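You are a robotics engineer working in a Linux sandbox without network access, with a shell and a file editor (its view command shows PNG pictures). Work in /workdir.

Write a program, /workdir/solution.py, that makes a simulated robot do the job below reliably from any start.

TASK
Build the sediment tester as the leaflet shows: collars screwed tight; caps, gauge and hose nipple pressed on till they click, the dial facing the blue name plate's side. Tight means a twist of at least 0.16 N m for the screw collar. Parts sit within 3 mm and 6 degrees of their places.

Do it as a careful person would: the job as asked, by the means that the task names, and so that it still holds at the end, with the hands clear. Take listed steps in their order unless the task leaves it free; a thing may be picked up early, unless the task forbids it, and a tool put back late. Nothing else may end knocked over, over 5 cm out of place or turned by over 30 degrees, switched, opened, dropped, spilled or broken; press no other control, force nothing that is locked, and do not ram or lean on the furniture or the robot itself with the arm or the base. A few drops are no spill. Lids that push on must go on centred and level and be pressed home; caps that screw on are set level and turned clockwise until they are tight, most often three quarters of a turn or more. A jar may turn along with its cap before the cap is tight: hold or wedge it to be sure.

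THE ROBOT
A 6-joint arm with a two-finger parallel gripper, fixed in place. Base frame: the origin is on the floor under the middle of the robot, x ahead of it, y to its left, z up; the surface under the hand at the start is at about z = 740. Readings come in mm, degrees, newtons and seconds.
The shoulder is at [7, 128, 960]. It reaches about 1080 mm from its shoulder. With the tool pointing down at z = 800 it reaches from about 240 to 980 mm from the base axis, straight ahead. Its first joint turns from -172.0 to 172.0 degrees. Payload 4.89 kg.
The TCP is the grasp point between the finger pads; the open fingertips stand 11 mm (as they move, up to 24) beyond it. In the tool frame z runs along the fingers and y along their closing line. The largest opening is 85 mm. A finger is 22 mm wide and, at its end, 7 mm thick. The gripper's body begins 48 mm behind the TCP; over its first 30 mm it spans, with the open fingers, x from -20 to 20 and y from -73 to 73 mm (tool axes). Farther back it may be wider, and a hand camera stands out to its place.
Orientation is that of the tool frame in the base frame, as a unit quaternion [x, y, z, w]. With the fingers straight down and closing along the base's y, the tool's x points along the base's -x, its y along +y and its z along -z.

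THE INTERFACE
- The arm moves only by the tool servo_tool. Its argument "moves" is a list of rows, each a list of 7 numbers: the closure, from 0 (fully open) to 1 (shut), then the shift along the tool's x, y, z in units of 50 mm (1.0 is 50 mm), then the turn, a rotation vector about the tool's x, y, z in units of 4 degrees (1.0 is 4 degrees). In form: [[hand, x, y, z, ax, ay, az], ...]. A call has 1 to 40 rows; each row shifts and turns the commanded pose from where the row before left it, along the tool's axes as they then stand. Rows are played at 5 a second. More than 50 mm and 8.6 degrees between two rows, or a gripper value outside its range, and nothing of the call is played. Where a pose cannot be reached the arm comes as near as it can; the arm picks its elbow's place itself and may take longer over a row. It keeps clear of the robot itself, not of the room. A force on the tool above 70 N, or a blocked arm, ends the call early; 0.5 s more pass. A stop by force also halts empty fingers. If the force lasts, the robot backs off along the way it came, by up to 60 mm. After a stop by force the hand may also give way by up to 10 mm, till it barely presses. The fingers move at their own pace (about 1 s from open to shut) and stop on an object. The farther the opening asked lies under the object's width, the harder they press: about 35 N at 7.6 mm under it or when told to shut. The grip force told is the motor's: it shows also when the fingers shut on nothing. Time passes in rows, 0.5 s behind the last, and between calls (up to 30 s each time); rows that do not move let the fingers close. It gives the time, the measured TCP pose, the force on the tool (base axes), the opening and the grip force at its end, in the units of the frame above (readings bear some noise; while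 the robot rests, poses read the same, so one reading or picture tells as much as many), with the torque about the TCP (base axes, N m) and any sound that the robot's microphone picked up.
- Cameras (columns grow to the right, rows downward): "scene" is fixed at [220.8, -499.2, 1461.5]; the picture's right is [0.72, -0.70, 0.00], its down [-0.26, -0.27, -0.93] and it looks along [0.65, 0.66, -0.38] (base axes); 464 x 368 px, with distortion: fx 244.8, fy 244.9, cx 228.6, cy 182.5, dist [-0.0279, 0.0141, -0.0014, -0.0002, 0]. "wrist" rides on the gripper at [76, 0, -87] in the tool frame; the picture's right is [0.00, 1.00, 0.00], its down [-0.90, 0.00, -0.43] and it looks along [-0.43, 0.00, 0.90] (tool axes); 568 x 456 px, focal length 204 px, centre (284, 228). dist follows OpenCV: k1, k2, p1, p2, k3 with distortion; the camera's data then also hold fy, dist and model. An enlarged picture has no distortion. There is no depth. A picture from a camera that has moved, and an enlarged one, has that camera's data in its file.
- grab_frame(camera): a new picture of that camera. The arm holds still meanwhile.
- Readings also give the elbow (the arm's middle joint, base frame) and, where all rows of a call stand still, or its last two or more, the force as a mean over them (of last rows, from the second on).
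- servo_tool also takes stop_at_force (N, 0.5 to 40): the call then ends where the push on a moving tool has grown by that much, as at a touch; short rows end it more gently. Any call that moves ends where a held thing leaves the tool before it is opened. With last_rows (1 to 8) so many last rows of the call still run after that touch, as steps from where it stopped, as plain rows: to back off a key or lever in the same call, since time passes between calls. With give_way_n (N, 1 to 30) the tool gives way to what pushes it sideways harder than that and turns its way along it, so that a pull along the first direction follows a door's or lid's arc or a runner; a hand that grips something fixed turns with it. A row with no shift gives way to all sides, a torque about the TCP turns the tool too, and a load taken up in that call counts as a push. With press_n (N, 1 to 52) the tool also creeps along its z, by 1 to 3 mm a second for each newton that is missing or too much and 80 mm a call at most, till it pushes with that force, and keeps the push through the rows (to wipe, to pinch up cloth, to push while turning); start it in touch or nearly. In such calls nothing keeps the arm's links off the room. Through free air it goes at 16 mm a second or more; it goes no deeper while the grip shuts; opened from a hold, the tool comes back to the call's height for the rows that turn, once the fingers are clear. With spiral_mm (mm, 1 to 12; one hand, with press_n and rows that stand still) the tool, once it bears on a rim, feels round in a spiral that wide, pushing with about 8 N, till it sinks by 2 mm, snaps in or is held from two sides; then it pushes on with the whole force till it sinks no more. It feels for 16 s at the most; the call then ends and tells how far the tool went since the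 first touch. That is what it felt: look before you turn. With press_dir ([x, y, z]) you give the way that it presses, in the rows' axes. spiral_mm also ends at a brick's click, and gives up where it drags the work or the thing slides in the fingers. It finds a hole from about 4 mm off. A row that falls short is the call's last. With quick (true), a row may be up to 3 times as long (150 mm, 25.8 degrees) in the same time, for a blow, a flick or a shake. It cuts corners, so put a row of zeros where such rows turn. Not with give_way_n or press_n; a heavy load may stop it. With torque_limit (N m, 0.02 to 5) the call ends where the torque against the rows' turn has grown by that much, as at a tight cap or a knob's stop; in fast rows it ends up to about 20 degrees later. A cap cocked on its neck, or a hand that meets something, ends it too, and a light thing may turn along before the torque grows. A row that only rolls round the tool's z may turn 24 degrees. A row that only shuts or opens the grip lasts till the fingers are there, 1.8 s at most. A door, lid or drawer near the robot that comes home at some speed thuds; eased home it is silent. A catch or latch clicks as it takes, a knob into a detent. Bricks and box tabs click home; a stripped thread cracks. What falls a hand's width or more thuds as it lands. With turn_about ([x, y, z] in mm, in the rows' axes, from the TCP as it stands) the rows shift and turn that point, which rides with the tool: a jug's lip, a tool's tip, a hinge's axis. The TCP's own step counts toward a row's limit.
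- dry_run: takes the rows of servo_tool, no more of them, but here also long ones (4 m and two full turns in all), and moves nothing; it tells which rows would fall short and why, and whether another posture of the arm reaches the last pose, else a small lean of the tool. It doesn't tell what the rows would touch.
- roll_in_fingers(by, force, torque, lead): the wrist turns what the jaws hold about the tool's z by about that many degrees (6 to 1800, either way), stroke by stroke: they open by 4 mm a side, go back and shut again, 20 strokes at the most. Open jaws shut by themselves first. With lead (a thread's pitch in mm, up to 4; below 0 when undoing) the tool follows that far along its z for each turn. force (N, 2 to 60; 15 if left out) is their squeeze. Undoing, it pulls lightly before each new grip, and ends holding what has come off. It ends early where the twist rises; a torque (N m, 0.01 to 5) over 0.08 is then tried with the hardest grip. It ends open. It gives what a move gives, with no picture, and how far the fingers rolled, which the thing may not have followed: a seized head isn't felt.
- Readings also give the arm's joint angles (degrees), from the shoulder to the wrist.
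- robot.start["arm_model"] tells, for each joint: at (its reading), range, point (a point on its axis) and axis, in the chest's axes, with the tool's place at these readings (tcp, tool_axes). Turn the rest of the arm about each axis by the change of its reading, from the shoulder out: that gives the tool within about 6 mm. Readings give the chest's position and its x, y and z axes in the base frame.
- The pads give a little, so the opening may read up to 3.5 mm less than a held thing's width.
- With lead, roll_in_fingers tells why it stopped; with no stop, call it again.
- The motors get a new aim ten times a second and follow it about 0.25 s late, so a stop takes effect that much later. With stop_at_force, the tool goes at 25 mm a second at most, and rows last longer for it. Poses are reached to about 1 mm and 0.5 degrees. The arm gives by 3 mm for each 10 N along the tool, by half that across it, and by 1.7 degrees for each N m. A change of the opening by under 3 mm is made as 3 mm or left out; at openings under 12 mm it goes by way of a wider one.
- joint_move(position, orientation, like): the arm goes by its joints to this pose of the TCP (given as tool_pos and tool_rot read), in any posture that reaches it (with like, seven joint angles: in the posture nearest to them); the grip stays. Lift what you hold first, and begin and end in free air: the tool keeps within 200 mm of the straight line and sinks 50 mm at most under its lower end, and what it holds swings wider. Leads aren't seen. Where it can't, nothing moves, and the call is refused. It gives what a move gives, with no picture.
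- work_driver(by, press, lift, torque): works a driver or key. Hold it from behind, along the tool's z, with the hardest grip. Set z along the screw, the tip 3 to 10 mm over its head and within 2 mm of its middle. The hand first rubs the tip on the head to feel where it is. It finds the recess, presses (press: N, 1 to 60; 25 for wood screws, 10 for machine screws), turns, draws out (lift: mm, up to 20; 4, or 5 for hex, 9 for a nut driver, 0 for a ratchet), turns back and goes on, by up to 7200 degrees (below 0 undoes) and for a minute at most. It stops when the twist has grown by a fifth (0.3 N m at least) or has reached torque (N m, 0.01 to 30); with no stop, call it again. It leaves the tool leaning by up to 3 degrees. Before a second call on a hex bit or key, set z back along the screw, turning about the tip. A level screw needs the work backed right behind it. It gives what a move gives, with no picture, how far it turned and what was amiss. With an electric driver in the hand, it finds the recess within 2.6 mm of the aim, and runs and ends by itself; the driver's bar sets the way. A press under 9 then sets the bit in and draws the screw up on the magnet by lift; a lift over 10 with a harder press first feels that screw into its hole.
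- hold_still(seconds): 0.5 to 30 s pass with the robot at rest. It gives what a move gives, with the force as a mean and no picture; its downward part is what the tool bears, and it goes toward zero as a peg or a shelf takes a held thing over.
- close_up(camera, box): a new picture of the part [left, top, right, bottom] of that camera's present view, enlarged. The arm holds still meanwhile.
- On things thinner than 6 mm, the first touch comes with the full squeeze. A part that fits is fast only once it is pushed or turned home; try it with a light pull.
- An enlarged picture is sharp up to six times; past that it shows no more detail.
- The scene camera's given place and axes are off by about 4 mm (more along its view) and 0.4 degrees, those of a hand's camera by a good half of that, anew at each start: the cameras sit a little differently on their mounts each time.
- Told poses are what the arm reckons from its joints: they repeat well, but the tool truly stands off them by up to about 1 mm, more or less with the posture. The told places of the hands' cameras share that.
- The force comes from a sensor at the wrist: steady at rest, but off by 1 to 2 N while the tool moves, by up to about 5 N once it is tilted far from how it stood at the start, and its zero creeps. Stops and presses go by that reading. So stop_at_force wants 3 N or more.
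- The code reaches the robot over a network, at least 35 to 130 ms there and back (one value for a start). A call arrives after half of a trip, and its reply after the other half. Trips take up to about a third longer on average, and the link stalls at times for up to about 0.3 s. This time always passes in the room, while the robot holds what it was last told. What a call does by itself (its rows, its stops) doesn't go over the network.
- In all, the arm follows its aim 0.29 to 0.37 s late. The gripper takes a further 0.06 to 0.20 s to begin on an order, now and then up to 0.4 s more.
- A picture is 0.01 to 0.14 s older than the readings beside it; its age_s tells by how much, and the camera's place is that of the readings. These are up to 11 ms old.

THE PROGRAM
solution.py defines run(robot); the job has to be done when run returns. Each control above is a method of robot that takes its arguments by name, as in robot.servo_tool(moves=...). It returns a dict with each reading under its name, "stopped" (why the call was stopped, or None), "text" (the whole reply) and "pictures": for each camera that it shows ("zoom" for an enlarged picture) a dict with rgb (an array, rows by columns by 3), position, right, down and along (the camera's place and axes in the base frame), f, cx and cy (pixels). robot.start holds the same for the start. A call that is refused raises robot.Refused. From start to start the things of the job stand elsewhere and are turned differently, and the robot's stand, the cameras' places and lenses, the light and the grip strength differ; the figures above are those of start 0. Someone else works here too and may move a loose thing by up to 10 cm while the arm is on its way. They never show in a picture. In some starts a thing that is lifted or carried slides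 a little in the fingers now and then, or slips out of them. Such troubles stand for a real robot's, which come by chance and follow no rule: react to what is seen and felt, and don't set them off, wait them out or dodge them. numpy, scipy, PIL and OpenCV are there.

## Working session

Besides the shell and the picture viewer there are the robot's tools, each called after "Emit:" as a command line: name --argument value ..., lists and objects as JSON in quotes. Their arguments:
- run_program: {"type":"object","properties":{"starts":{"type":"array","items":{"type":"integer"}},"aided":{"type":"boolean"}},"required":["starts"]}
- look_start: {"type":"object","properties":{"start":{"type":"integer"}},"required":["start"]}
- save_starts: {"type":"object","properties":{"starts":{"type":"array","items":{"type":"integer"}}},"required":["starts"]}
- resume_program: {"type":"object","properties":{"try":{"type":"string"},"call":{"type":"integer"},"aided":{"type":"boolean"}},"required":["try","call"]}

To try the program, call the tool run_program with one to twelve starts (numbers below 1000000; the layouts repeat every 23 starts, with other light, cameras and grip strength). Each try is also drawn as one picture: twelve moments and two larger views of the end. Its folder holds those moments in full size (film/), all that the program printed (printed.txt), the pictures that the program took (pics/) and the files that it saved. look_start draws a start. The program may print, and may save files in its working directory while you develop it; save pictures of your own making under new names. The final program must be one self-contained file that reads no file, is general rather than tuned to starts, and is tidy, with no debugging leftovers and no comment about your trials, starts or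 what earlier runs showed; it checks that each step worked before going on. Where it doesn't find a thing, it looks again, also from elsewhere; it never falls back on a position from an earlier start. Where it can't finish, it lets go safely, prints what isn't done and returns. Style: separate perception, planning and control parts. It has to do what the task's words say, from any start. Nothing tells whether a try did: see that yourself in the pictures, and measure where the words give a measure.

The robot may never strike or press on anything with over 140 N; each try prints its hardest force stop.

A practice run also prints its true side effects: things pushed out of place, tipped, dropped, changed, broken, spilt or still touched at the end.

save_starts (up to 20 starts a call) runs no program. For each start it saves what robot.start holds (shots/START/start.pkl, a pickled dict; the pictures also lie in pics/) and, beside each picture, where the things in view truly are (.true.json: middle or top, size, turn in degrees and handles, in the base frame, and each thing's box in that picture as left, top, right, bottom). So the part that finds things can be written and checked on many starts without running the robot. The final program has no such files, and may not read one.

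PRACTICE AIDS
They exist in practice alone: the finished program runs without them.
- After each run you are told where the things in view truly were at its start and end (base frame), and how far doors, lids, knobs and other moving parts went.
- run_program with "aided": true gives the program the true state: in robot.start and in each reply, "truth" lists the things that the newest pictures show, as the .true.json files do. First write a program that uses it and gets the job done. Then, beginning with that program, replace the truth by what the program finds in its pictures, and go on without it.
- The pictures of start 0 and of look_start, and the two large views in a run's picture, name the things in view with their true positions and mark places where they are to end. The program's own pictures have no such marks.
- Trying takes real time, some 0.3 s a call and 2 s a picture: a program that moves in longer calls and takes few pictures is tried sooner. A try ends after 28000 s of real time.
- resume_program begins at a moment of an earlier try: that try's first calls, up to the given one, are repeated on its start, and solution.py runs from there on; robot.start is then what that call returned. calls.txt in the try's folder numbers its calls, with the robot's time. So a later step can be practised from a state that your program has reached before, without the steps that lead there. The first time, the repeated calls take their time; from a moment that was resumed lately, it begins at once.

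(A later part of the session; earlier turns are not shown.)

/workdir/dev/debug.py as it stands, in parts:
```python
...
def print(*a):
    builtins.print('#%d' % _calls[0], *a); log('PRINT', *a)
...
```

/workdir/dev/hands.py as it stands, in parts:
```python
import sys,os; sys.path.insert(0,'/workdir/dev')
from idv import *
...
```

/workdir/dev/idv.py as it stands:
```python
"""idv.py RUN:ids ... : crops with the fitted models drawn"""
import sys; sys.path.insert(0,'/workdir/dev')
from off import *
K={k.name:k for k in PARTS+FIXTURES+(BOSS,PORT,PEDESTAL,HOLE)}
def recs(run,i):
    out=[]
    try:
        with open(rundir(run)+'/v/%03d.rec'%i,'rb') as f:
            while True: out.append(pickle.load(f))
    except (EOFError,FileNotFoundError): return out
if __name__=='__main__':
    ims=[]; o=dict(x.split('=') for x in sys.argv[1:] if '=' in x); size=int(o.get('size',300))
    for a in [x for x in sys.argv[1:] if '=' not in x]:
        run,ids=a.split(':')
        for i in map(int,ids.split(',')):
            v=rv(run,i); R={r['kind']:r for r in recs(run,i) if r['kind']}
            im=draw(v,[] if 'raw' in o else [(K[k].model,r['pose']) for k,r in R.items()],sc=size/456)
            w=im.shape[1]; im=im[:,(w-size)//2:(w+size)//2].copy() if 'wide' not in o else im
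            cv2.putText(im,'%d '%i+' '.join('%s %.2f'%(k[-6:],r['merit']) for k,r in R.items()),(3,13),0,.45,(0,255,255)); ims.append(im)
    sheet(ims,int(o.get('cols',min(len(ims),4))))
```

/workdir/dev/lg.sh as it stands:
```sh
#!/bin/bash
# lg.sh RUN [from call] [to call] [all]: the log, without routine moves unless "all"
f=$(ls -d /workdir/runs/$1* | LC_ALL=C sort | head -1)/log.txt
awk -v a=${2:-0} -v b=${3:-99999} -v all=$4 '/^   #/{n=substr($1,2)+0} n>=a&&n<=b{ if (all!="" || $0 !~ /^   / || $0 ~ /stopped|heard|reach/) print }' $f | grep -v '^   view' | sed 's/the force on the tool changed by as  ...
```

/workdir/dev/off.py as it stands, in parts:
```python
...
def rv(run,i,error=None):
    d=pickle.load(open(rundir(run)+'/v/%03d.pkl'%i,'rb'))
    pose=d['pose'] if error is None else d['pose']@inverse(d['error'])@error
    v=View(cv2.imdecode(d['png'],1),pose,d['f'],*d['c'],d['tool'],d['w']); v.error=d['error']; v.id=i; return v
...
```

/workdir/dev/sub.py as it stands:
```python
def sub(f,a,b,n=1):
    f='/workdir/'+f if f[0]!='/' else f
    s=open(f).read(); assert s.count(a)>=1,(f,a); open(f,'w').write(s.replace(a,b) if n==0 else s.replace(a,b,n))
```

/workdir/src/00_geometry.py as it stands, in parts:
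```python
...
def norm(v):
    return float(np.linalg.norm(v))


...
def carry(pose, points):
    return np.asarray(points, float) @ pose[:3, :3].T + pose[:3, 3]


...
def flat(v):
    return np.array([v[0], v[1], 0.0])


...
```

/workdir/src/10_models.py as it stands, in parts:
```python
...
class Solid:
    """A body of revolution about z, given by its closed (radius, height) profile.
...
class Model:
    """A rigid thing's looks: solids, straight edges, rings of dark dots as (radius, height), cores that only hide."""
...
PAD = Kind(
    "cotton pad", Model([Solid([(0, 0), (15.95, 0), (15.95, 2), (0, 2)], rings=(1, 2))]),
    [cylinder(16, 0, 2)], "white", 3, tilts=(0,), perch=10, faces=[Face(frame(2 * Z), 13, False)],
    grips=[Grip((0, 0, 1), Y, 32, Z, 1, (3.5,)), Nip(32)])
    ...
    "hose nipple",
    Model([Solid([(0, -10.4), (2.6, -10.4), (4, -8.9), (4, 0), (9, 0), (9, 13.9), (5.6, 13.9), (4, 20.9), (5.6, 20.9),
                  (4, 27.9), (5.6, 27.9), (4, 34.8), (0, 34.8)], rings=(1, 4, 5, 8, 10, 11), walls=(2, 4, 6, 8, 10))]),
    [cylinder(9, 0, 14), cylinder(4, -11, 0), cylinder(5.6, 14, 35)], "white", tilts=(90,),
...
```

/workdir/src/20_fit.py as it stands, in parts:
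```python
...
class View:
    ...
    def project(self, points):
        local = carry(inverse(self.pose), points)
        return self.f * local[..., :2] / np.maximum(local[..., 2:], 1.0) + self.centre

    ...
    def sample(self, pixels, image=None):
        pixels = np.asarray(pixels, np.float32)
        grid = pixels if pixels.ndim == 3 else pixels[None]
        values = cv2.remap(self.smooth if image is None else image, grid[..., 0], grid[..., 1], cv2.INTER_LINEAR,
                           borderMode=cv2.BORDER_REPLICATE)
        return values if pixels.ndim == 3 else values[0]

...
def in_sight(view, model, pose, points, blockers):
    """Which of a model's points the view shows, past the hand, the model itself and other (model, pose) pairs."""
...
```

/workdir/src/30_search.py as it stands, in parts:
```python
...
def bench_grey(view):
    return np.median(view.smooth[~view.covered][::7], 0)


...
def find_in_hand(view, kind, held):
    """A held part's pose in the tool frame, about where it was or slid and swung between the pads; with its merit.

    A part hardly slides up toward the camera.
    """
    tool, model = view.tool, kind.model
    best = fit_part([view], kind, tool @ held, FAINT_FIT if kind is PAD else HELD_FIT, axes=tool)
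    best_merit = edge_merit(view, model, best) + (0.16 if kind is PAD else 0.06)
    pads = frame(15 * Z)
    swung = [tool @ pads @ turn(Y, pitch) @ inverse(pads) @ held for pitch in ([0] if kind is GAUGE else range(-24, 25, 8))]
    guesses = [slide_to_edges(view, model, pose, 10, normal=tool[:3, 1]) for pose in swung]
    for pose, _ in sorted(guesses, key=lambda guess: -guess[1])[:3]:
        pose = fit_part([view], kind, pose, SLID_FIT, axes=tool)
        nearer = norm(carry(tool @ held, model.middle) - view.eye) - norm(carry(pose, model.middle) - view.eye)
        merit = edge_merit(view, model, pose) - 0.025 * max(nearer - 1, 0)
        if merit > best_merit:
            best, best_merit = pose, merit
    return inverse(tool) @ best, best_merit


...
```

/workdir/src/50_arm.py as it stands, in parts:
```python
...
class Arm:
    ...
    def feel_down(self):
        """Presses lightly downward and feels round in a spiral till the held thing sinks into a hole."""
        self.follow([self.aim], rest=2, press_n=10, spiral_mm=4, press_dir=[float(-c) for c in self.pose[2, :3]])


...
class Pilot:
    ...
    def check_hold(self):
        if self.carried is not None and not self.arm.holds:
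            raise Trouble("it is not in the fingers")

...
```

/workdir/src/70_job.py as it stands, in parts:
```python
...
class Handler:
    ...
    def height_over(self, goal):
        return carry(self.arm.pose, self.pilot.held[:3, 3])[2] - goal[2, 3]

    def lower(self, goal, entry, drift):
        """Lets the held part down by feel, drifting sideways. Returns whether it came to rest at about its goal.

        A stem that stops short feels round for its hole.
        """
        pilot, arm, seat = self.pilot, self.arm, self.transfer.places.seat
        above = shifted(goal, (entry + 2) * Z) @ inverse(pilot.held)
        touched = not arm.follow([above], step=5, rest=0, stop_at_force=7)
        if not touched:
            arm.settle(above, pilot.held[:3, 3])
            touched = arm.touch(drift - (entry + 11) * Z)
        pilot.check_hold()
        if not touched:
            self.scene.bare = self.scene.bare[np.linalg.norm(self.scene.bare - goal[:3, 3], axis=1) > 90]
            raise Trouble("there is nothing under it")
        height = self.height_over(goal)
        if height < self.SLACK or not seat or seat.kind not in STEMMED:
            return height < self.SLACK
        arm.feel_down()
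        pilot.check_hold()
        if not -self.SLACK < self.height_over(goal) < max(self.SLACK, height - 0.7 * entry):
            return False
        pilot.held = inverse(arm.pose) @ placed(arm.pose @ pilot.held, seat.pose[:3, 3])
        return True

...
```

```bash
cd /workdir && cat > /tmp/ed.py <<'E'
import sys; sys.path.insert(0,'/workdir/dev')
from sub import sub
sub('src/10_models.py','''    Model([Solid([(0, -10.4), (2.6, -10.4), (4, -8.9), (4, 0), (9, 0), (9, 13.9), (5.6, 13.9), (4, 20.9), (5.6, 20.9),
                  (4, 27.9), (5.6, 27.9), (4, 34.8), (0, 34.8)], rings=(1, 4, 5, 8, 10, 11), walls=(2, 4, 6, 8, 10))]),''',
'''    Model([Solid([(0, -10.5), (2.6, -10.5), (4, -9.3), (4, 0), (8.2, 0), (9, 0.8), (9, 13.85), (5.6, 13.85), (4, 20.9),
                  (5.6, 20.9), (4, 27.9), (5.6, 27.9), (4, 34.8), (0, 34.8)],
                 rings=(1, 5, 6, 9, 11, 12), walls=(2, 5, 7, 9, 11))]),''')
sub('src/30_search.py','''    A part hardly slides up toward the camera.
''','''    One picture hardly tells a slide along the line of sight, so such a slide has to show the more clearly.
''')
sub('src/30_search.py','(0.16 if kind is PAD else 0.06)','(0.14 if kind is PAD else 0.06)')
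sub('src/30_search.py','0.025 * max(nearer - 1, 0)','0.012 * max(abs(nearer) - 1, 0)')
sub('src/70_job.py','''        arm.feel_down()
        pilot.check_hold()
        if not -self.SLACK < self.height_over(goal) < max(self.SLACK, height - 0.7 * entry):
            return False
''','''        touched_at = arm.position
        arm.feel_down()
        pilot.check_hold()
        sunk = -self.SLACK < self.height_over(goal) < max(self.SLACK, height - 0.7 * entry)
        if not sunk or norm(flat(arm.position - touched_at)) > 4.3:
            return False
''')
E
cat dev/sub.py; python3 /tmp/ed.py; cat src/50_arm.py
```

```text
def sub(f,a,b,n=1):
    f='/workdir/'+f if f[0]!='/' else f
    s=open(f).read(); assert s.count(a)>=1,(f,a); open(f,'w').write(s.replace(a,b) if n==0 else s.replace(a,b,n))


# =============================================================================
# Control
# =============================================================================

class Trouble(Exception):
    """A step did not work out."""


class OutOfReach(Trouble):
    """The arm cannot take a pose."""


class Arm:
    """Moves the tool along paths given in the base frame and keeps the latest readings."""

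    def __init__(self, robot):
        self.robot = robot
        self.closure, self.clicked = 0.0, False
        self.note(robot.start)
        self.aim = self.pose.copy()

    def note(self, reply):
        self.reply = reply
        self.pose = frame(reply["tool_pos"], Rotation.from_quat(reply["tool_rot"]).as_matrix())
        self.opening, self.squeeze = float(reply["grip_width"]), float(reply["finger_force"])
        self.force = np.array(reply.get("mean force", reply["wrist_force"]), float)
        self.twist = -float(np.dot(reply["wrist_torque"], self.pose[:3, 2]))
        self.clicked |= any(sound in reply["text"].lower() for sound in ("heard: snap", "heard: click"))
        return reply

    @property
    def position(self):
        return self.pose[:3, 3]

    @property
    def holds(self):
        """Whether the fingers have met something on their way to the opening asked."""
        return self.squeeze > 0.8 and self.opening > 3

    def rows_along(self, path, step, swing):
        """Rows that lead through the path's poses, each with the aim that it leaves."""
        rows, aim = [], self.aim
        for goal in path:
            start, spin = aim, rotation_between(aim, goal)
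            count = max(1, int(np.ceil(max(norm(goal[:3, 3] - start[:3, 3]) / step, norm(spin) / swing) - 1e-6)))
            for i in range(1, count + 1):
                next_pose = blend(start, goal, i / count)
                shift = np.round(carry(inverse(aim), next_pose[:3, 3]), 1)
                spin = np.round(rotation_between(aim, next_pose), 1)
                aim = aim @ frame(shift, Rotation.from_rotvec(spin, degrees=True).as_matrix())
                rows.append(([self.closure, *map(float, shift / 50), *map(float, spin / 4)], aim))
        return rows

    def follow(self, path, step=40.0, swing=7.5, rest=1, **options):
        """Goes through the poses, step mm and swing degrees a row at most. Returns whether it got to the end."""
        rows = self.rows_along(path, step, swing)
        rows += [([self.closure] + [0.0] * 6, rows[-1][1])] * rest
        for first in range(0, len(rows), 40):
            batch = rows[first:first + 40]
            reply = self.note(self.robot.servo_tool(moves=[row for row, _ in batch], **options))
            self.aim = batch[-1][1]
            short = bool(reply["stopped"]) or "out of reach" in reply["text"]
            if short or "press_n" in options:
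                self.aim = self.pose.copy()
                return not short
        return True

    def ask_opening(self, opening):
        """Sets the opening that the fingers go to during the next move."""
        self.closure = float(np.clip(1 - opening / 85.0, 0, 1))

    def grip(self, opening):
        self.ask_opening(opening)
        self.note(self.robot.servo_tool(moves=[[self.closure] + [0.0] * 6] * 2))

    def rest(self, seconds=0.5):
        self.note(self.robot.hold_still(seconds=seconds))

    def settle(self, goal, point, tolerance=0.2):
        """Sets the tool down on its goal again and again till the tool-frame point lies right sideways."""
        misses = []
        for attempt in range(14):
            miss = carry(self.pose, point) - carry(goal, point)
            if norm(miss[:2]) < tolerance * (1 + 0.08 * attempt) and abs(miss[2]) < 0.8:
                return
            misses.append(carry(self.pose, point) - carry(self.aim, point))
            aim = shifted(goal, -np.sum(misses, 0) / (len(misses) + 0.5))
            if not self.follow([shifted(aim, 2 * heading(137 * attempt) + 2 * Z), aim], rest=0):
                return

    def touch(self, shift, force=4.0, step=1.2):
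        """Moves slowly by the shift. Returns whether something stopped the tool on the way."""
        return not self.follow([shifted(self.aim, shift)], step=step, stop_at_force=force)

    def feel_down(self):
        """Presses lightly downward and feels round in a spiral till the held thing sinks into a hole."""
        self.follow([self.aim], rest=2, press_n=10, spiral_mm=4, press_dir=[float(-c) for c in self.pose[2, :3]])


class Camera:
    """The wrist camera, with the error of its told pose taken out."""

    def __init__(self, robot, arm):
        self.robot, self.arm = robot, arm
        picture = robot.start["pictures"]["wrist"]
        self.f, self.centre = picture["f"], np.array([picture["cx"], picture["cy"]])
        self.size = np.array(picture["rgb"].shape[1::-1], float)
        self.mount = inverse(arm.pose) @ self.told_pose(picture)
        self.sightings = 1
        self.error = np.eye(4)

    @staticmethod
    def told_pose(picture):
        axes = np.column_stack([picture["right"], picture["down"], picture["along"]])
        return frame(picture["position"], Rotation.from_matrix(axes).as_matrix())

    def view(self, point=None, width=None):
        """A new picture: the whole view, or one enlarged to show so many mm around a point."""
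        if point is None:
            picture = self.robot.grab_frame(camera="wrist")["pictures"]["wrist"]
        else:
            local = carry(inverse(self.arm.pose @ self.mount @ self.error), point)
            depth = max(local[2], 20.0)
            off_axis = np.hypot(1, norm(local[:2]) / depth)
            half = self.size / 2 / np.clip(self.size[1] * depth / (self.f * width * off_axis), 1, 6)
            middle = np.clip(self.centre + self.f * local[:2] / depth, half, self.size - half)
            box = [float(c) for c in (*(middle - half), *(middle + half))]
            picture = self.robot.close_up(camera="wrist", box=box)["pictures"]["zoom"]
        told = self.told_pose(picture)
        self.sightings += 1
        self.mount = blend(self.mount, inverse(self.arm.pose) @ told, 1 / self.sightings)
        pose = placed(told, (told[:3, 3] + carry(self.arm.pose, self.mount[:3, 3])) / 2)
        return View(picture["rgb"], pose @ self.error, picture["f"], picture["cx"], picture["cy"],
                    pose @ inverse(self.mount), self.arm.opening)

    def facing(self, tool, point, distance, slant):
        """The tool, shifted to have a point so far from the camera, slant degrees from its z toward the fingers."""
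        sight = np.array([-np.sin(np.radians(slant)), 0, np.cos(np.radians(slant))])
        return placed(tool, point - tool[:3, :3] @ (self.mount[:3, 3] + distance * sight))


class Pilot:
    """Takes the hand, with what it carries, round the things on the bench."""

    def __init__(self, robot, scene):
        self.scene, self.linkage = scene, Linkage(robot.start)
        self.arm = Arm(robot)
        self.camera = Camera(robot, self.arm)
        self.carried, self.held = None, None

    @property
    def load(self):
        return None if self.carried is None else carry(self.held, self.carried.kind.model.skin[::5])

    def room(self, without=None):
        return Room(self.linkage, self.scene, without or self.carried)

    def check_hold(self):
        if self.carried is not None and not self.arm.holds:
            raise Trouble("it is not in the fingers")

    def move(self, path, **options):
        """Follows a path that has to be free."""
        arrived = self.arm.follow(path, **options)
        self.check_hold()
        if self.arm.reply["stopped"]:
            raise Trouble("a move ended early (%s)" % self.arm.reply["stopped"])
        if not arrived:
            raise OutOfReach("the arm does not get there")

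    def go(self, tool, opening=None):
        """Takes the tool through free air to a pose, with the fingers going to an opening on the way."""
        arm = self.arm
        if opening is not None:
            arm.ask_opening(opening)
        self.move(self.room().route(arm.aim, tool, max(arm.opening, opening or 0), self.load), rest=2)
        if norm(arm.position - tool[:3, 3]) > 1.3 or norm(rotation_between(arm.pose, tool)) > 0.9:
            arm.aim = arm.pose.copy()

    def reach(self, tool):
        """Takes the open hand to a pose, if one is given. Returns whether it got there."""
        try:
            if tool is not None:
                self.go(tool, 85)
        except OutOfReach:
            return False
        return tool is not None

    def go_to_see(self, point, distances, slants, tools=None, besides=None):
        """Brings the camera to see a point, the hand turned like one of the tools. Returns whether it could.

        The first distances and slants are preferred; besides is an eye to keep away from.
        """
        outward = bearing(point - self.linkage.base)
        tools = tools or [tool_down(point, outward, lean) @ turn(Z, roll) for lean in (0, 30) for roll in range(0, 360, 15)]
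        poses, costs = zip(*((self.camera.facing(tool, point, distance, slant), i + j) for tool in tools
                             for (i, distance), (j, slant) in itertools.product(enumerate(distances), enumerate(slants))))
        return self.reach(self.room().viewpoint(np.array(poses), np.array(costs), point, self.arm.aim, besides))
```

```bash
cd /workdir && W=150 dev/lg.sh 048_start14 190 225; echo ------; W=150 dev/lg.sh 048_start10 60 90;  echo ------; W=150 dev/lg.sh 048_start10 170 215
```

```text
 #201 t418 [403.6 422. 819.8] F [1.1 -1.3 1.4] Tw 0.06 w 17.5 40.2 stopped in row 15: FORCE
LOWER True [-0.05 -0.06 0.23] F [1.1 -1.3 1.4]
STAND v84 hose nipple [418.58 431.3 798.38] d [0.67 0.5 -0.17] axis [-0.3 -0.4] yaw -149.7 m 0.56
INSPECT hose nipple off [0.61 0.43 0.06] tilt 0.5 m 0.40
 #207 t430 [419.4 432. 856.2] F [0.7 -0.2 1.8] Tw 0.00 w 0.0 32.1 heard: snap stopped in row 17: FORCE
 #209 t434 [418.1 430.3 856.3] F [0.4 0.6 1.] Tw -0.00 w 0.0 32.3 stopped in row 9: FORCE
STAND v85 hose nipple [418.34 430.86 797.99] d [0.37 -0.01 -0.33] axis [-0.8 -0.1] yaw -149.6 m 0.62
LOSE hose nipple [418.2 430.8 810.2] tilt 1 dir -150
INSPECT hose nipple off [0.37 -0.01 -0.33] tilt 0.8 m 0.00
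PRINT hose nipple: it does not sit in its place
SEAT 16 hose nipple try 5 call 212 16:35:09 cpu 104
IDENT v86 [418. 431.] 0.54 hose nipple [418.4 430.8 810.5] tilt 1 dir 150 0s
IDENT v86 P [418. 431.] 0.27 P hose nipple [411.2 432.6 824.8] tilt 162 dir -156 | 0.26 P hose nipple [419.3 431. 824.9] tilt 4 dir -0 3s
CROSS v86 v87 1 0.50 hose nipple [418.3 431. 810.] tilt 1 dir 150
IDENT v87 [470. 451.] 0.45 hose nipple [417.7 431. 810.4] tilt 1 dir 150 1s
IDENT v87 P [470. 451.] 0.33 P hose nipple [422.8 432.9 805.6] tilt 0 dir -0 2s
CROSS v87 v86 2 0.50 hose nipple [418.3 431. 810.] tilt 1 dir 150 | 0.45 P hose nipple [418.3 431.1 809.9] tilt 1 dir -0
 #219 t456 [417.8 431.6 856.4] F [0.3 0. 1.4] Tw -0.01 w 0.0 32.4 stopped in row 17: FORCE
 #221 t460 [418.1 430.1 856.4] F [0.8 0.5 0.8] Tw 0.01 w 0.0 32.1 stopped in row 11: FORCE
STAND v88 hose nipple [418.1 431.01 798.02] d [0.14 0.14 -0.3] axis [-0.8 -0.1] yaw 150.0 m 0.62
INSPECT hose nipple off [0.14 0.14 -0.3] tilt 0.8 m 0.51
STAND v89 hose nipple [418.22 431.25 797.98] d [0.12 0.24 -0.04] axis [-0.3 -0.5] yaw 150.0 m 0.57
------
CROSS v35 v41 1 0.62 pad support [401.4 706.6 753.5] tilt 45 dir 96
FIX v42 funnel board funnel board [846.2 87.3 751.1] tilt 0 dir 139 0.67
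SEARCH v42 [843. 91.] ['funnel', 'collar', ' gauge', 'nipple']
IDENT v43 [917. 29.] 0.74 screw collar [910.7 31.7 775.3] tilt 0 dir 0 1s
IDENT v44 [764. 153.] 0.59 screw collar [781.2 142.3 775.1] tilt 0 dir -0 1s
IDENT v45 [834. 89.] 0.65 screw collar [845.9 87.1 775.2] tilt 0 dir -0 1s
IDENT v46 [900. 144.] 0.76 filter funnel [892.8 141.9 798.7] tilt 0 dir 0 1s
IDENT v47 [976. 87.] 0.73 filter funnel [957.7 86.5 798.8] tilt 0 dir 0 1s
IDENT v48 [832. 207.] 0.72 filter funnel [828. 197.1 798.7] tilt 0 dir 0 1s
IDENT v49 [656. 83.] 0.63 hose nipple [652.6 84.6 750.] tilt 90 dir 96 1s
IDENT v50 [749. -11.] 0.54 vacuum gauge [749.7 -7.6 749.8] tilt 89 dir 105 1s
CROSS v50 v51 1 0.47 vacuum gauge [749.8 -7.7 749.7] tilt 91 dir 106
IDENT v51 [745. -9.] 0.44 vacuum gauge [749.5 -7.6 750.1] tilt 91 dir 105 1s
CROSS v51 v50 1 0.47 vacuum gauge [749.6 -7.6 750.] tilt 91 dir 106
SEAT 15 vacuum gauge try 1 call 74 16:30:02 cpu 61
PLAN 9.0s vacuum gauge [749.8 -7.7 749.7] tilt 91 dir 106 park [-22. 16. 16.] [0.9 -0.5 0.1] | lean 8 roll 90 open 49 c 2.1 | lean 7 roll 18 open 54 c
SIGHT v52 vacuum gauge [749.5 -7.8 749.4] tilt 90 dir 107 d [0.15 0. -0.62] rot 1.7 m 0.47
LOSE vacuum gauge [749.5 -7.8 749.4] tilt 90 dir 107
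PRINT vacuum gauge: the fingers do not close on it
SEAT 15 vacuum gauge try 2 call 81 16:30:31 cpu 70
IDENT v53 [749. -8.] 1s
IDENT v53 P [749. -8.] 2s
FIX v54 funnel board funnel board [846.3 87.1 751.1] tilt 0 dir 139 0.65
SEARCH v54 [844. 88.] [' gauge']
IDENT v55 [705. -66.] 0.62 vacuum gauge [699.9 -61.6 749.6] tilt 89 dir 105 1s
IDENT v55 P [705. -66.] 2s
CROSS v55 v56 1 0.58 vacuum gauge [700. -61.6 749.7] tilt 90 dir 106
PLAN 0.9s vacuum gauge [700. -61.6 749.7] tilt 90 dir 106 seat [14. -8. 44.] [-0.6 0.3 -0.8] | lean 52 roll -89 open 54 c 5.7 | lean 40 roll -40 open 
STAND v57 port [787.17 276.09 799.33] d [-0.98 -0.74 0.34] axis [-0.2 -0.2] yaw 139.1 m 0.86
------
STAND v71 port [547.94 483.85 799.47] d [-0.47 0.13 0.26] axis [-0.3 -0.1] yaw 139.1 m 0.91
SIGHT v72 hose nipple [841.1 -44.7 770.4] tilt 90 dir -69 d [-0.36 -0.6 -0.11] rot 0.3 m 0.59
FORCED DROP
PRINT hose nipple: it is not in the fingers
LOSE hose nipple [834. 19.4 954.7] tilt 84 dir -66
SEAT 16 hose nipple try 4 call 181 16:34:41 cpu 99
IDENT v73 [834. 19.] 0.13 hose nipple [864. 36.3 770.1] tilt 90 dir -50 1s
IDENT v73 P [834. 19.] 0.18 P hose nipple [863.1 29.8 787.4] tilt 150 dir 103 | 0.12 P hose nipple [865.5 30.7 787.9] tilt 174 dir -91 1s
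FIX v74 funnel board funnel board [846.2 87.2 751.1] tilt 0 dir 140 0.66
SEARCH v74 [844. 88.] ['nipple']
IDENT v75 [866. 29.] 0.51 hose nipple [873.3 25.6 770.1] tilt 90 dir -50 1s
IDENT v75 P [866. 29.] 0.52 P hose nipple [872.3 26.3 773.6] tilt 92 dir -50 | 0.30 P hose nipple [874.3 23.2 780.4] tilt 122 dir -47 1s
CROSS v75 v76 2 0.55 hose nipple [873.3 25.5 770.1] tilt 90 dir -50 | 0.00 P hose nipple [873.3 25.5 770.1] tilt 90 dir -50
IDENT v76 [891. 25.] 0.60 hose nipple [873.2 25.5 770.2] tilt 90 dir -50 0s
IDENT v76 P [891. 25.] 0.61 P hose nipple [869.8 26. 772.7] tilt 92 dir -48 | 0.24 P hose nipple [865.7 28.2 774.5] tilt 107 dir -33 1s
CROSS v76 v75 2 0.55 hose nipple [873.3 25.5 770.2] tilt 90 dir -50 | 0.47 P hose nipple [873.3 25.5 770.1] tilt 90 dir -50
PLAN 12.0s NONE
LOSE hose nipple [873.3 25.5 770.1] tilt 90 dir -50
PRINT hose nipple: none lies where it can be taken
SEAT 16 hose nipple try 5 call 189 16:35:16 cpu 118
IDENT v77 [873. 26.] 0.54 hose nipple [872.6 25.7 770.1] tilt 90 dir -50 0s
IDENT v77 P [873. 26.] 0.20 P hose nipple [873.6 24.1 786.4] tilt 142 dir -45 | 0.19 P hose nipple [872.1 28.1 815.6] tilt 8 dir 169 3s
CROSS v77 v78 1 0.00 hose nipple [872.7 25.7 770.5] tilt 90 dir -49
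IDENT v78 [882. 21.] 0.59 hose nipple [873.1 25.5 770.2] tilt 90 dir -49 | 0.26 hose nipple [866.5 33.3 770.1] tilt 89 dir 131 0s
IDENT v78 P [882. 21.] 0.60 P hose nipple [870.2 27.2 773.] tilt 92 dir -49 | 0.35 P hose nipple [867. 29.7 775.1] tilt 116 dir -39 2s
CROSS v78 v77 2 0.00 P hose nipple [872.6 25.7 770.7] tilt 91 dir -49 | 0.00 hose nipple [872.7 25.7 770.5] tilt 90 dir -49
FIX v79 funnel board funnel board [846.3 87.1 751.1] tilt 0 dir 139 0.66
SEARCH v79 [844. 88.] ['nipple']
IDENT v80 [866. 29.] 0.51 hose nipple [873.3 25.3 770.1] tilt 90 dir -50 0s
IDENT v80 P [866. 29.] 0.51 P hose nipple [872.3 26.1 773.6] tilt 92 dir -50 | 0.28 P hose nipple [874.4 23.1 780.6] tilt 122 dir -47 1s
CROSS v80 v81 2 0.55 hose nipple [873.3 25.4 770.4] tilt 90 dir -50 | 0.47 P hose nipple [873.2 25.5 770.4] tilt 90 dir -50
IDENT v81 [891. 24.] 0.60 hose nipple [873.5 25.4 770.2] tilt 90 dir -50 0s
IDENT v81 P [891. 24.] 0.63 P hose nipple [870. 26. 772.7] tilt 92 dir -48 | 0.24 P hose nipple [866.9 27.5 774.1] tilt 105 dir -35 1s
CROSS v81 v80 2 0.55 hose nipple [873.3 25.4 770.4] tilt 90 dir -50 | 0.46 P hose nipple [873.2 25.4 770.4] tilt 90 dir -50
PLAN 12.1s NONE
LOSE hose nipple [873.3 25.4 770.4] tilt 90 dir -50
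PRINT hose nipple: none lies where it can be taken
SEAT 16 hose nipple try 6 call 199 16:36:01 cpu 140
IDENT v82 [873. 26.] 0.56 hose nipple [872.8 25.7 770.1] tilt 90 dir -50 0s
IDENT v82 P [873. 26.] 0.50 P hose nipple [872.7 25.7 771.6] tilt 90 dir -50 | 0.24 P hose nipple [877.1 23.1 784.6] tilt 132 dir -56 2s
CROSS v82 v83 2 0.59 hose nipple [872.7 25.6 770.4] tilt 90 dir -49 | 0.00 P hose nipple [872.6 25.6 770.5] tilt 90 dir -49
PLAN 12.3s NONE
LOSE hose nipple [872.7 25.6 770.4] tilt 90 dir -49
PRINT hose nipple: none lies where it can be taken
SEAT 16 hose nipple try 7 call 204 16:36:34 cpu 156
IDENT v84 [873. 26.] 0.56 hose nipple [872.6 25.7 770.1] tilt 90 dir -50 0s
IDENT v84 P [873. 26.] 0.53 P hose nipple [872.6 25.7 771.2] tilt 90 dir -50 | 0.21 P hose nipple [873.9 24. 779.2] tilt 123 dir -50 3s
CROSS v84 v85 2 0.00 hose nipple [872.6 25.6 770.4] tilt 91 dir -49 | 0.00 P hose nipple [872.5 25.6 770.5] tilt 91 dir -49
IDENT v85 [882. 21.] 0s
IDENT v85 P [882. 21.] 0.36 P hose nipple [867. 29.4 774.7] tilt 115 dir -39 1s
CROSS v85 v84 1 0.19 P hose nipple [869.3 28.1 772.2] tilt 114 dir -39
FIX v86 funnel board funnel board [846.2 87.2 751.1] tilt 0 dir 140 0.64
SEARCH v86 [844. 88.] ['nipple']
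IDENT v87 [867. 29.] 0.49 hose nipple [873.3 25.5 770.2] tilt 90 dir -50 0s
IDENT v87 P [867. 29.] 0.53 P hose nipple [872.1 26.4 774.1] tilt 93 dir -49 | 0.34 P hose nipple [872.8 25.8 775.5] tilt 82 dir -49 1s
CROSS v87 v88 3 0.00 P hose nipple [873.2 25.4 770.3] tilt 90 dir -50 | 0.00 hose nipple [873.3 25.4 770.3] tilt 90 dir -50
IDENT v88 [892. 25.] 0s
IDENT v88 P [892. 25.] 0.32 P hose nipple [859.4 31.8 777.1] tilt 67 dir 155 1s
CROSS v88 v87 1 
SEARCH v89 [870. 27.] ['nipple']
IDENT v90 [954. -213.] 0s
IDENT v90 P [954. -213.] 1s
IDENT v91 [1054. -115.] 0s
IDENT v91 P [1054. -115.] 1s
IDENT v92 [750. 121.] 0s
IDENT v92 P [750. 121.] 2s
IDENT v93 [972. 52.] 1s
IDENT v93 P [972. 52.] 1s
```

```bash
cd /workdir && grep -n "def colour_masks" -A22 src/30_search.py; python3 dev/idv.py 048_start14:84,85,88 048_start10:76,78,85,88 raw=1 size=260 cols=4; sed -n 360,420p src/30_search.py
```

```text
92:def colour_masks(rgb, grey, boost=1.0):
93-    """Which of the colours are of each named sort, given the bench's grey; with a boost, pale hues count too."""
94-    r, g, b = np.moveaxis((rgb + 6) / (grey + 6), -1, 0) ** boost
95-    masks = {"green": (g > 1.35 * r) & (g > 1.25 * b), "blue": (b > 1.55 * r) & (b > 1.15 * g),
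96-             "amber": (r > 1.35 * b) & (g > 1.2 * b)}
97-    neutral = ~(masks["green"] | masks["blue"] | masks["amber"])
98-    return {**masks, "grey": neutral, "white": neutral & (g > 0.9)}
99-
100-
101-def bench_grey(view):
102-    return np.median(view.smooth[~view.covered][::7], 0)
103-
104-
105-LEVEL_FIT, ROUGH_FIT = np.array([8, 8, 0.5, 0.05, 0.05, 3]), np.array([8, 8, 4, 0.4, 0.4, 3])
106-
107-
108-def find_fixture(view, kind, scene):
109-    """A board or the manifold where the view shows it best, with the merit of the match."""
110-    plate = kind.blocks[0]
111-    top = 2 * plate.half[2]
112-    best, best_merit = None, 0.0
113-    for pose in find_rectangles(view, *(2 * plate.half[:2]), scene.bench + top):
114-        if any(norm(pose[:2, 3] - other.pose[:2, 3]) < 120 for other in scene.of(*FIXTURES) if other.kind is not kind):
def likeness(view, thing, neighbours, grey):
    """How well a picture bears out a part: by its colour, its faces, its edges, its dots and the lack of edges round it."""
    model, blockers, scale = thing.kind.model, blockers_of(neighbours), view.scale(thing.middle)
    skin = model.skin[::1 + len(model.skin) // 400]
    skin = carry(thing.pose, skin[in_sight(view, model, thing.pose, skin, blockers)])
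    if len(skin) < 25 or shows_wrong_face(view, thing, blockers):
        return 0.0
    if colour_masks(view.sample(view.project(skin)), grey, 3 if thing.kind.hue else 1)[thing.kind.colour].mean() < 0.4:
        return 0.0
    around = silhouette(view, [thing], 10) & ~silhouette(view, [thing], 3) & ~explained(view, neighbours)
    merit = closedness(view, thing, blockers) - 0.5 * (view.crisp[0][around] > 3).sum() / max(around.sum(), 100)
    if len(model.dots):
        merit += 0.004 * (np.abs(match_dots(view, model, thing.pose, find_dots(view, scale))[2]) < 0.4 * scale).sum()
    return max(merit, 0.0)


def identify(view, ray, kinds, scene, propped=False):
    """The few parts, at rest or else propped, that best explain a picture near a ray; as (merit, thing), best first."""
    finds = []
    for kind in kinds:
        guesses = []
        for poses in (propped_poses if propped else resting_poses)(kind, scene, ray):
            slid = [slide_to_edges(view, kind.model, pose, 20 if kind.hue else 27, normal=Z) for pose in poses]
            guesses += sorted(slid, key=lambda guess: -guess[1])[:(6 if propped else 1 if kind is GAUGE else 3)]
        for pose, merit in guesses:
            if merit > max(0.75 * max(guess[1] for guess in guesses), 0.2):
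                thing = Thing(kind, pose, propped)
                neighbours = scene.near(thing.middle)
                thing.pose = refit(view, thing, neighbours, 3.5, freedom(thing), swing=180)
                if propped or has_room(thing, neighbours, scene.bench):
                    finds.append((likeness(view, thing, neighbours, scene.grey) * (1.15 if scene.is_perched(thing) else 1), thing))
    best = []
    for merit, thing in sorted(finds, key=lambda find: -find[0]):
        if merit > 0.1 and not any(thing.kind is other.kind and norm(thing.middle - other.middle) < 3
                                   and angle_between(thing.pose[:3, 2], other.pose[:3, 2]) < 8 for _, other in best):
            best.append((merit, thing))
    return best[:4]


ARM_PLAY = np.array([0.3, 0.3, 0.3, 0.01, 0.01, 0.01])


def cross_check(things, first, second, scene):
    """Fits guesses from a first picture to a second one too. Returns those that can be, as (merit, thing)."""
    finds = []
    for guess in things:
        kind, thing = guess.kind, Thing(guess.kind, guess.pose, guess.propped)
        if thing.propped:
            depths = np.arange(-36.0, 37.0)[:, None] * unit(thing.middle - first.eye)
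            thing.pose = best_shift(second, kind.model, thing.pose, depths, 2.0)[0]
        neighbours = scene.near(thing.middle)
        blockers = blockers_of(neighbours)
        thing.pose = fit_part([first, second], kind, thing.pose, freedom(thing), blockers, swing=180)
        if kind is PAD and thing.tilt > 90:
            thing.pose = thing.pose @ frame(kind.top * Z) @ turn(X, 180)
        if has_room(thing, neighbours, scene.bench):
            merits = [likeness(view, Thing(kind, fit_model([view], kind.model, thing.pose, ARM_PLAY, blockers=blockers).pose),
                               neighbours, scene.grey) for view in (first, second)]
            finds.append((np.sqrt(np.prod(merits)) * (0.88 if thing.propped else 1), thing))
    return finds
```

View /tmp/m.png

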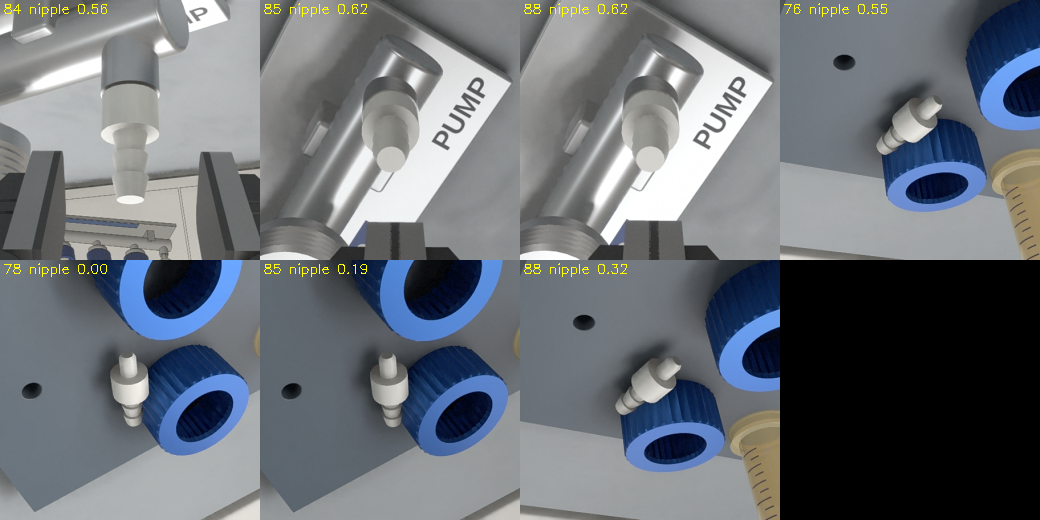

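```bash
cd /workdir && grep -n "colour_masks" src/*.py; cat > /tmp/w.py <<'E'
import sys; sys.path.insert(0,'/workdir/dev')
from idv import *
import collections
out=collections.defaultdict(list)
for d in sorted(glob.glob('/workdir/runs/04[4568]_*')):
    run=os.path.basename(d); grey=None
    fs=sorted(glob.glob(d+'/v/*.rec'))
    for f in fs:
        i=int(f[-7:-4])
        for r in recs(run,i):
            if r['kind'] in('hose nipple','cotton pad') and r['f']!='hand' and r['merit']>0.4:
                if grey is None:
                    S=sorted(glob.glob(d+'/s*.pkl'))
                    grey=bench_grey(rv(run,0))
                v=rv(run,i); k=K[r['kind']]; skin=k.model.skin[::1+len(k.model.skin)//400]
                skin=carry(r['pose'],skin[in_sight(v,k.model,r['pose'],skin,())])
                if len(skin)>25:
                    g=((v.sample(v.project(skin))+6)/(grey+6))[:,1]
                    out[r['kind']].append((np.percentile(g,60),run,i))
for k,L in out.items():
    L.sort(); print(k,len(L),np.percentile([x[0] for x in L],[0,2,5,10,25,50,90]).round(2),[(round(a,2),b,c) for a,b,c in L[:6]])
E
OMP_NUM_THREADS=1 python3 /tmp/w.py; grep -n "grey" src/60_survey.py
```

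```text
src/30_search.py:92:def colour_masks(rgb, grey, boost=1.0):
src/30_search.py:187:    masks = colour_masks(view.smooth, scene.grey)
src/30_search.py:367:    if colour_masks(view.sample(view.project(skin)), grey, 3 if thing.kind.hue else 1)[thing.kind.colour].mean() < 0.4:
43:                        scene.grey = bench_grey(view) if scene.grey is None or thing.kind is MANIFOLD else scene.grey
211:        if likeness(view, found, neighbours, scene.grey) > self.LIKELY:Traceback (most recent call last):
  File "/tmp/w.py", line 6, in <module>
    run=os.path.basename(d); grey=None
        ^^
NameError: name 'os' is not defined. Did you forget to import 'os'?
```

```bash
cd /workdir && sed -i '1s/import sys;/import sys,os;/' /tmp/w.py && OMP_NUM_THREADS=1 python3 /tmp/w.py; sed -n 180,215p src/30_search.py; cat src/60_survey.py
```

```text
def find_spots(view, scene, changed=False):
    """Where in an overview an unknown part may lie: a patch of a part's hue, or one that stands out.

    Returns (merit, pixel, hue or None) for each spot.
    """
    unknown, spots = ~explained(view, scene.things, changed), []
    scale = view.scale(view.at_height(view.size / 2, scene.bench))
    masks = colour_masks(view.smooth, scene.grey)
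    for hue in HUES:
        mask = cv2.morphologyEx((masks[hue] & unknown).astype(np.uint8), cv2.MORPH_CLOSE, np.ones((int(8 * scale),) * 2, np.uint8))
        _, labels, stats, _ = cv2.connectedComponentsWithStats(mask)
        small = (labels > 0) & (stats[labels, cv2.CC_STAT_AREA] < 7000 * scale ** 2)
        solid = cv2.morphologyEx(small.astype(np.float32), cv2.MORPH_CLOSE, np.ones((int(20 * scale),) * 2, np.uint8))
        spots += [(height, pixel, hue) for pixel, height in peaks_of(cv2.GaussianBlur(solid, (0, 0), 13 * scale), scale, 0.15)]
    heap = cv2.GaussianBlur((oddness(view, scene.of(*BOARDS), scale) * unknown).astype(np.float32), (0, 0), 12 * scale)
    ring = np.array([r * heading(a) for r in (50, 58) for a in range(0, 360, 10)])
    for pixel, height in peaks_of(heap, scale, 0.1):
        around = view.sample(view.project(view.at_height(pixel, scene.bench + 12) + ring), heap)
        spots.append((max(height - 1.5 * np.median(around), 0.15 * height), pixel, None))
    return [spot for spot in spots if spot[0] > 0.08]


def find_bare_bench(view, scene):
    """New points of the bench, within easy reach, that have nothing around them."""
    scale = view.scale(view.at_height(view.size / 2, scene.bench))
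    plain = (view.crisp[0] < 2.5) & (np.abs(view.smooth / bench_grey(view) - 1).max(2) < 0.22)
    plain &= ~view.covered & ~silhouette(view, scene.things, 4)
    room = cv2.distanceTransform(np.pad(plain, 1).astype(np.uint8), cv2.DIST_L2, 3)[1:-1, 1:-1]
    stride = int(25 * scale)
    points = view.at_height(np.argwhere(room[::stride, ::stride] > 55 * scale)[:, ::-1] * stride, scene.bench)
    nearest = np.linalg.norm(points[:, None] - scene.bare, axis=2).min(1, initial=np.inf)
    return points[(np.linalg.norm(points[:, :2], axis=1) < 820) & (nearest > 18)]


def on_ray(kind, pose, ray):
    """The pose, shifted sideways till the part's middle lies on a ray (eye, direction)."""


# =============================================================================
# The job
# =============================================================================

class Surveyor:
    """Takes the camera round the bench and keeps the scene up to date.

    clutter are spots that turned out to be nothing, upsets the points where parts were lost. Once it is wary,
    parts may lie in any pose, and each find is checked from two sides. Each vain search makes it less strict.
    """

    HEIGHT, LOW, FIELD = 415.0, 340.0, 640.0
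    HINTED, PLAIN = 0.35, 0.44
    FAINT, DOUBTFUL, LIKELY, CERTAIN = 0.15, 0.25, 0.3, 0.55

    def __init__(self, pilot):
        self.pilot, self.camera, self.scene = pilot, pilot.camera, pilot.scene
        self.clutter, self.upsets, self.blanks, self.wary = [], [], [], False
        self.strictness = 1.0

    def overview(self, point, height=HEIGHT):
        """A picture of the bench around a point, or None where the arm cannot get."""
        point = np.array([point[0], point[1], self.scene.bench])
        tools = [tool_down(point, bearing(point - self.pilot.linkage.base) + yaw) for yaw in (-15, 0, 15)]
        for slant in (10, 18, 26, 34):
            if self.pilot.go_to_see(point, [height / np.cos(np.radians(slant))], [slant], tools):
                return self.camera.view(point, self.FIELD * height / self.HEIGHT)
        return None

    def find_fixtures(self):
        """Sweeps over the bench, from the middle outward, till both boards and the manifold are found."""
        base, scene = self.pilot.linkage.base, self.scene
        scene.things = []
        for radius, swing in itertools.product((700, 520), (0, 22, 44, -22, 66, -44, 88)):
            view = self.overview(base + radius * heading(swing))
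            for guess in find_fixtures(view, scene, self.HINTED) if view else []:
                view = self.overview(guess.middle)
                for thing in find_fixtures(view, scene, self.PLAIN) if view else []:
                    if norm(thing.middle - guess.middle) < 50:
                        scene.add(thing)
                        scene.grey = bench_grey(view) if scene.grey is None or thing.kind is MANIFOLD else scene.grey
            if not scene.missing(FIXTURES):
                return
        raise Trouble("cannot find the " + " or the ".join(kind.name for kind in scene.missing(FIXTURES)))

    def check_fixture(self, view, fixture):
        """Notes where a board or the manifold stands now."""
        found, merit = find_fixture(view, fixture.kind, self.scene)
        if merit > self.PLAIN:
            pose = max((found.pose @ turn(Z, yaw) for yaw in range(0, 360, 90)), key=lambda way: way[:3, 0] @ fixture.pose[:3, 0])
            if norm((pose - fixture.pose)[:2] * [120, 0, 0, 1]) > 6:
                self.scene.move_fixture(fixture, pose)
        if not self.scene.seats or fixture.kind in BOARDS:
            level = placed(fixture.pose, [*fixture.pose[:2, 3], self.scene.bench])
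            fixture.pose = fit_model([view], fixture.kind.model, level, LEVEL_FIT, reach=6).pose

    def next_spot(self, view, hue, tried, changed=False):
        """The most promising point of an overview for an unknown part of this hue; or None."""
        best, best_merit = None, 0.0
        for merit, pixel, spot_hue in find_spots(view, self.scene, changed):
            point = view.at_height(pixel, self.scene.bench + 20)
            merit *= 0.4 ** sum(norm(point - other) < 20 for other in self.clutter)
            if (spot_hue == hue and merit > best_merit and norm(pixel - view.size / 2) < 0.45 * view.size[1]
                    and all(norm(point - other) > 15 for other in tried)):
                best, best_merit = point, merit
        return best

    def guesses(self, view, point, kinds):
        """The missing parts of these kinds that a close picture may show about a point; as (merit, thing), best first."""
        ray, kinds = (view.eye, point - view.eye), self.scene.missing(kinds)
        finds = [find for propped in range(1 + self.wary) for find in identify(view, ray, kinds, self.scene, bool(propped))]
        finds.sort(key=lambda find: -find[0])
        return [find for find in finds if find[0] > max(self.strictness * self.DOUBTFUL, 0.6 * finds[0][0])]

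    def leaves_doubt(self, finds):
        (merit, thing), *others = finds
        return merit < self.CERTAIN or thing.kind is GAUGE or any(other > 0.8 * merit for other, _ in others)

    def confirm(self, first, finds):
        """Looks at a find from a second side. Notes and returns the part that explains both pictures, if one does."""
        scene, things = self.scene, [thing for _, thing in finds]
        point = things[0].middle
        if not self.pilot.go_to_see(point, (230, 280, 330), (25, 10), besides=first.eye):
            return None
        second = self.camera.view(point, 130)
        finds = cross_check(things, first, second, scene)
        if all(merit < self.CERTAIN for merit, _ in finds):
            kinds = [kind for kind in PARTS if kind.hue == things[0].kind.hue]
            finds += cross_check([thing for _, thing in self.guesses(second, point, kinds)], second, first, scene)
        merit, thing = max(finds, key=lambda find: find[0], default=(0, None))
        if merit < self.strictness * self.LIKELY:
            return None
        scene.add(thing)
        return thing

    def search(self, view, changed=False):
        """Enlarges the spots of an overview one by one, then checks the finds that leave a doubt."""
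        scene, doubtful = self.scene, []
        for hue in (*HUES, None):
            kinds, tried, misses = [kind for kind in PARTS if kind.hue == hue], [], 0
            while scene.missing(kinds) and misses < (2 if hue else 4):
                point = self.next_spot(view, hue, tried, changed)
                if point is None:
                    break
                tried.append(point)
                close_view = self.camera.view(point, 130)
                finds = self.guesses(close_view, point, kinds)
                if not finds:
                    self.clutter.append(point)
                    misses += 1
                elif self.wary or self.leaves_doubt(finds):
                    scene.things.append(finds[0][1])
                    doubtful.append((point, close_view, finds))
                else:
                    scene.add(finds[0][1])
        scene.bare = np.vstack([scene.bare, find_bare_bench(view, scene)])
        for point, close_view, finds in doubtful:
            scene.things.remove(finds[0][1])
            if not self.confirm(close_view, finds):
                self.clutter.append(point)

    def scan(self, point, height=HEIGHT):
        """Looks around a point: at a fixture that stands there, and for missing parts."""
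        view = self.overview(point, height)
        if view is not None:
            for fixture in self.scene.of(*FIXTURES):
                if norm(fixture.pose[:2, 3] - point[:2]) < 20:
                    self.check_fixture(view, fixture)
            self.search(view)

    def photograph_manifold(self):
        """Takes pictures of the bare manifold from both sides, against which a part that falls on it will show."""
        manifold, self.blanks = self.scene.of(MANIFOLD)[0], []
        for side in (-90, 90):
            tools = [tool_down(manifold.middle, bearing(manifold.pose[:3, 0]) + side + swing) for swing in (-15, 0, 15)]
            if self.pilot.go_to_see(manifold.middle, [self.HEIGHT], (16, 22), tools):
                self.blanks.append((self.camera.view(manifold.middle, 520), manifold.pose))

    def scan_manifold(self):
        manifold = self.scene.of(MANIFOLD)[0]
        for blank, pose in self.blanks:
            motion = manifold.pose @ inverse(pose)
            if self.scene.missing() and self.pilot.reach(motion @ blank.tool):
                view = self.camera.view(manifold.middle, 520)
                self.search(view, changes(view, blank, motion, self.scene.bench + 20))

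    def study(self, point):
        """Looks closely for a missing part at a point, or on whatever lies below it."""
        scene = self.scene
        point = np.array([*point[:2], 10 + max(height for height, _ in scene.tops((point, -Z), scene.things))])
        if self.pilot.go_to_see(point, (230, 280, 330), (0, 12, 24)):
            view = self.camera.view(point, 130)
            finds = self.guesses(view, point, PARTS)
            thing = finds and self.confirm(view, finds)
            if thing:
                thing.trusted = norm(flat(thing.middle - point)) < 3

    def find_perched_pad(self, point):
        """A pad that lies in its place on the board, near a point; or None."""
        scene, view, tried = self.scene, self.overview(point), []
        for _ in range(8 if view else 0):
            tried.append(self.next_spot(view, None, tried))
            if tried[-1] is None:
                break
            for merit, thing in self.guesses(self.camera.view(tried[-1], 130), tried[-1], [PAD, SUPPORT])[:1]:
                if merit > self.CERTAIN and thing.kind is PAD and scene.is_perched(thing):
                    return thing
        return None

    def calibrate(self):
        """Finds the error of the camera's told pose, and the bench's height, from views all round a pad."""
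        pilot, scene = self.pilot, self.scene
        for attempt in range(5):
            pad = self.find_perched_pad(scene.of(PAD_BOARD)[0].middle + 30 * attempt * heading(120 * attempt))
            if pad is None:
                continue
            outward, views = bearing(pad.middle - pilot.linkage.base), []
            for yaw, lean, slant in ((0, 25, 28), (0, -25, 25), (-90, 0, 0), (-90, 0, 36), (0, 0, 0), (80, 0, 36), (80, 0, 0)):
                tools = [tool_down(pad.middle, outward + yaw + swing, lean) for swing in (-15, 0, 15)]
                if pilot.go_to_see(pad.middle, [175], [slant], tools):
                    views.append(self.camera.view(pad.middle, 65))
            error, pose, misfit = camera_error(views, PAD.model, pad.pose)
            bench = pose[2, 3] - PAD.perch - BOARD_TOP
            if misfit < 1.5 and abs(bench - scene.bench) < 6:
                self.camera.error, scene.bench = self.camera.error @ error, bench
                return
        raise Trouble("cannot calibrate the camera on a pad")

    def find_parts(self, kinds=PARTS):
        """Looks over the boards and the manifold, then in ever wider rings, till no part of these kinds is missing."""
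        scene = self.scene
        if self.wary:
            self.check_loose_parts()
        for reach, height in ((0, self.HEIGHT), (150, self.LOW), (280, self.HEIGHT)):
            for kind, side in itertools.product(FIXTURES, (0, 90, 180, 270) if reach else (0,)):
                if scene.missing(kinds):
                    self.scan(carry(scene.of(kind)[0].pose, reach * heading(side)), height)
            if self.wary and not reach:
                self.scan_manifold()
        self.strictness = 0.8 * self.strictness if scene.missing(kinds) and self.wary else 1.0
        self.wary |= bool(scene.missing(kinds))

    def sight(self, thing):
        """Looks from where the hand is whether a loose part still lies about there, and notes its pose."""
        scene, view = self.scene, self.camera.view(thing.middle, 130)
        neighbours = scene.near(thing.middle, [thing])
        spread = np.minimum(freedom(thing), (4, 4, 0.5, 1.5, 1.5, 2 if thing.propped else 8))
        found = Thing(thing.kind, refit(view, thing, neighbours, 5, spread))
        if likeness(view, found, neighbours, scene.grey) > self.LIKELY:
            thing.pose = found.pose
        elif not thing.trusted:
            self.lose(thing)
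            raise Trouble("it is no longer where it was")

    def check_loose_parts(self):
        """Looks whether the other loose parts still lie where they did; one that fell may have knocked them away."""
        for thing in self.scene.loose(*PARTS):
            if self.pilot.go_to_see(thing.middle, (230, 280, 330), (10, 25)):
                with contextlib.suppress(Trouble):
                    self.sight(thing)

    def lose(self, thing):
        """Notes that a part has to be found again, about where it was last."""
        self.scene.things.remove(thing)
        if thing.seat:
            thing.seat.vacate()
        self.upsets.append(thing.middle)
        self.wary = True

    def find_again(self):
        """Looks for lost parts where they were lost, then all round there."""
        scene = self.scene
        while self.upsets:
            point = self.upsets.pop()
            nearest = scene.fixture_at(point)
            steps = [(self.study, point), (self.scan, nearest.middle), (self.scan, point, self.LOW)]
            if nearest.kind is MANIFOLD:
                steps += [(self.scan_manifold,)] + [(self.study, seat.pose[:3, 3]) for seat in scene.seats if seat.kind is SUPPORT]
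            steps += [(self.scan, point + 130 * heading(side), self.LOW) for side in (0, 120, 240)]
            known = len(scene.of(*PARTS))
            for step, *arguments in steps:
                if scene.missing() and len(scene.of(*PARTS)) == known:
                    step(*arguments)
        scene.note_seated()

    def survey(self):
        self.find_fixtures()
        self.calibrate()
        self.scan(self.scene.of(MANIFOLD)[0].middle)
        self.photograph_manifold()
        self.scene.seats = seats_on(self.scene.of(MANIFOLD)[0])
        self.find_parts()Traceback (most recent call last):
  File "/tmp/w.py", line 14, in <module>
    grey=bench_grey(rv(run,0))
                    ~~^^^^^^^
  File "/workdir/dev/off.py", line 25, in rv
    d=pickle.load(open(rundir(run)+'/v/%03d.pkl'%i,'rb'))
                  ~~~~^^^^^^^^^^^^^^^^^^^^^^^^^^^^^^^^^^
FileNotFoundError: [Errno 2] No such file or directory: '/workdir/runs/044_start1/v/000.pkl'
```

```bash
cd /workdir && sed -i "s/grey=bench_grey(rv(run,0))/grey=bench_grey(rv(run,min(int(x[-7:-4]) for x in glob.glob(d+'\/v\/*.pkl'))))/" /tmp/w.py && OMP_NUM_THREADS=1 python3 /tmp/w.py
```

```text
cotton pad 377 [1.1  1.23 1.28 1.32 1.43 1.51 1.66] [(np.float32(1.1), '046_start18', 72), (np.float32(1.11), '045_start4', 71), (np.float32(1.14), '046_start15', 88), (np.float32(1.17), '045_start4', 63), (np.float32(1.19), '045_start4', 67), (np.float32(1.2), '046_start18', 68)]
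hose nipple 528 [0.85 0.92 0.94 0.99 1.07 1.15 1.32] [(np.float32(0.85), '046_start0', 224), (np.float32(0.87), '045_start4', 130), (np.float32(0.87), '046_start0', 223), (np.float32(0.88), '048_start10', 76), (np.float32(0.89), '048_start10', 83), (np.float32(0.9), '048_start10', 112)]
```

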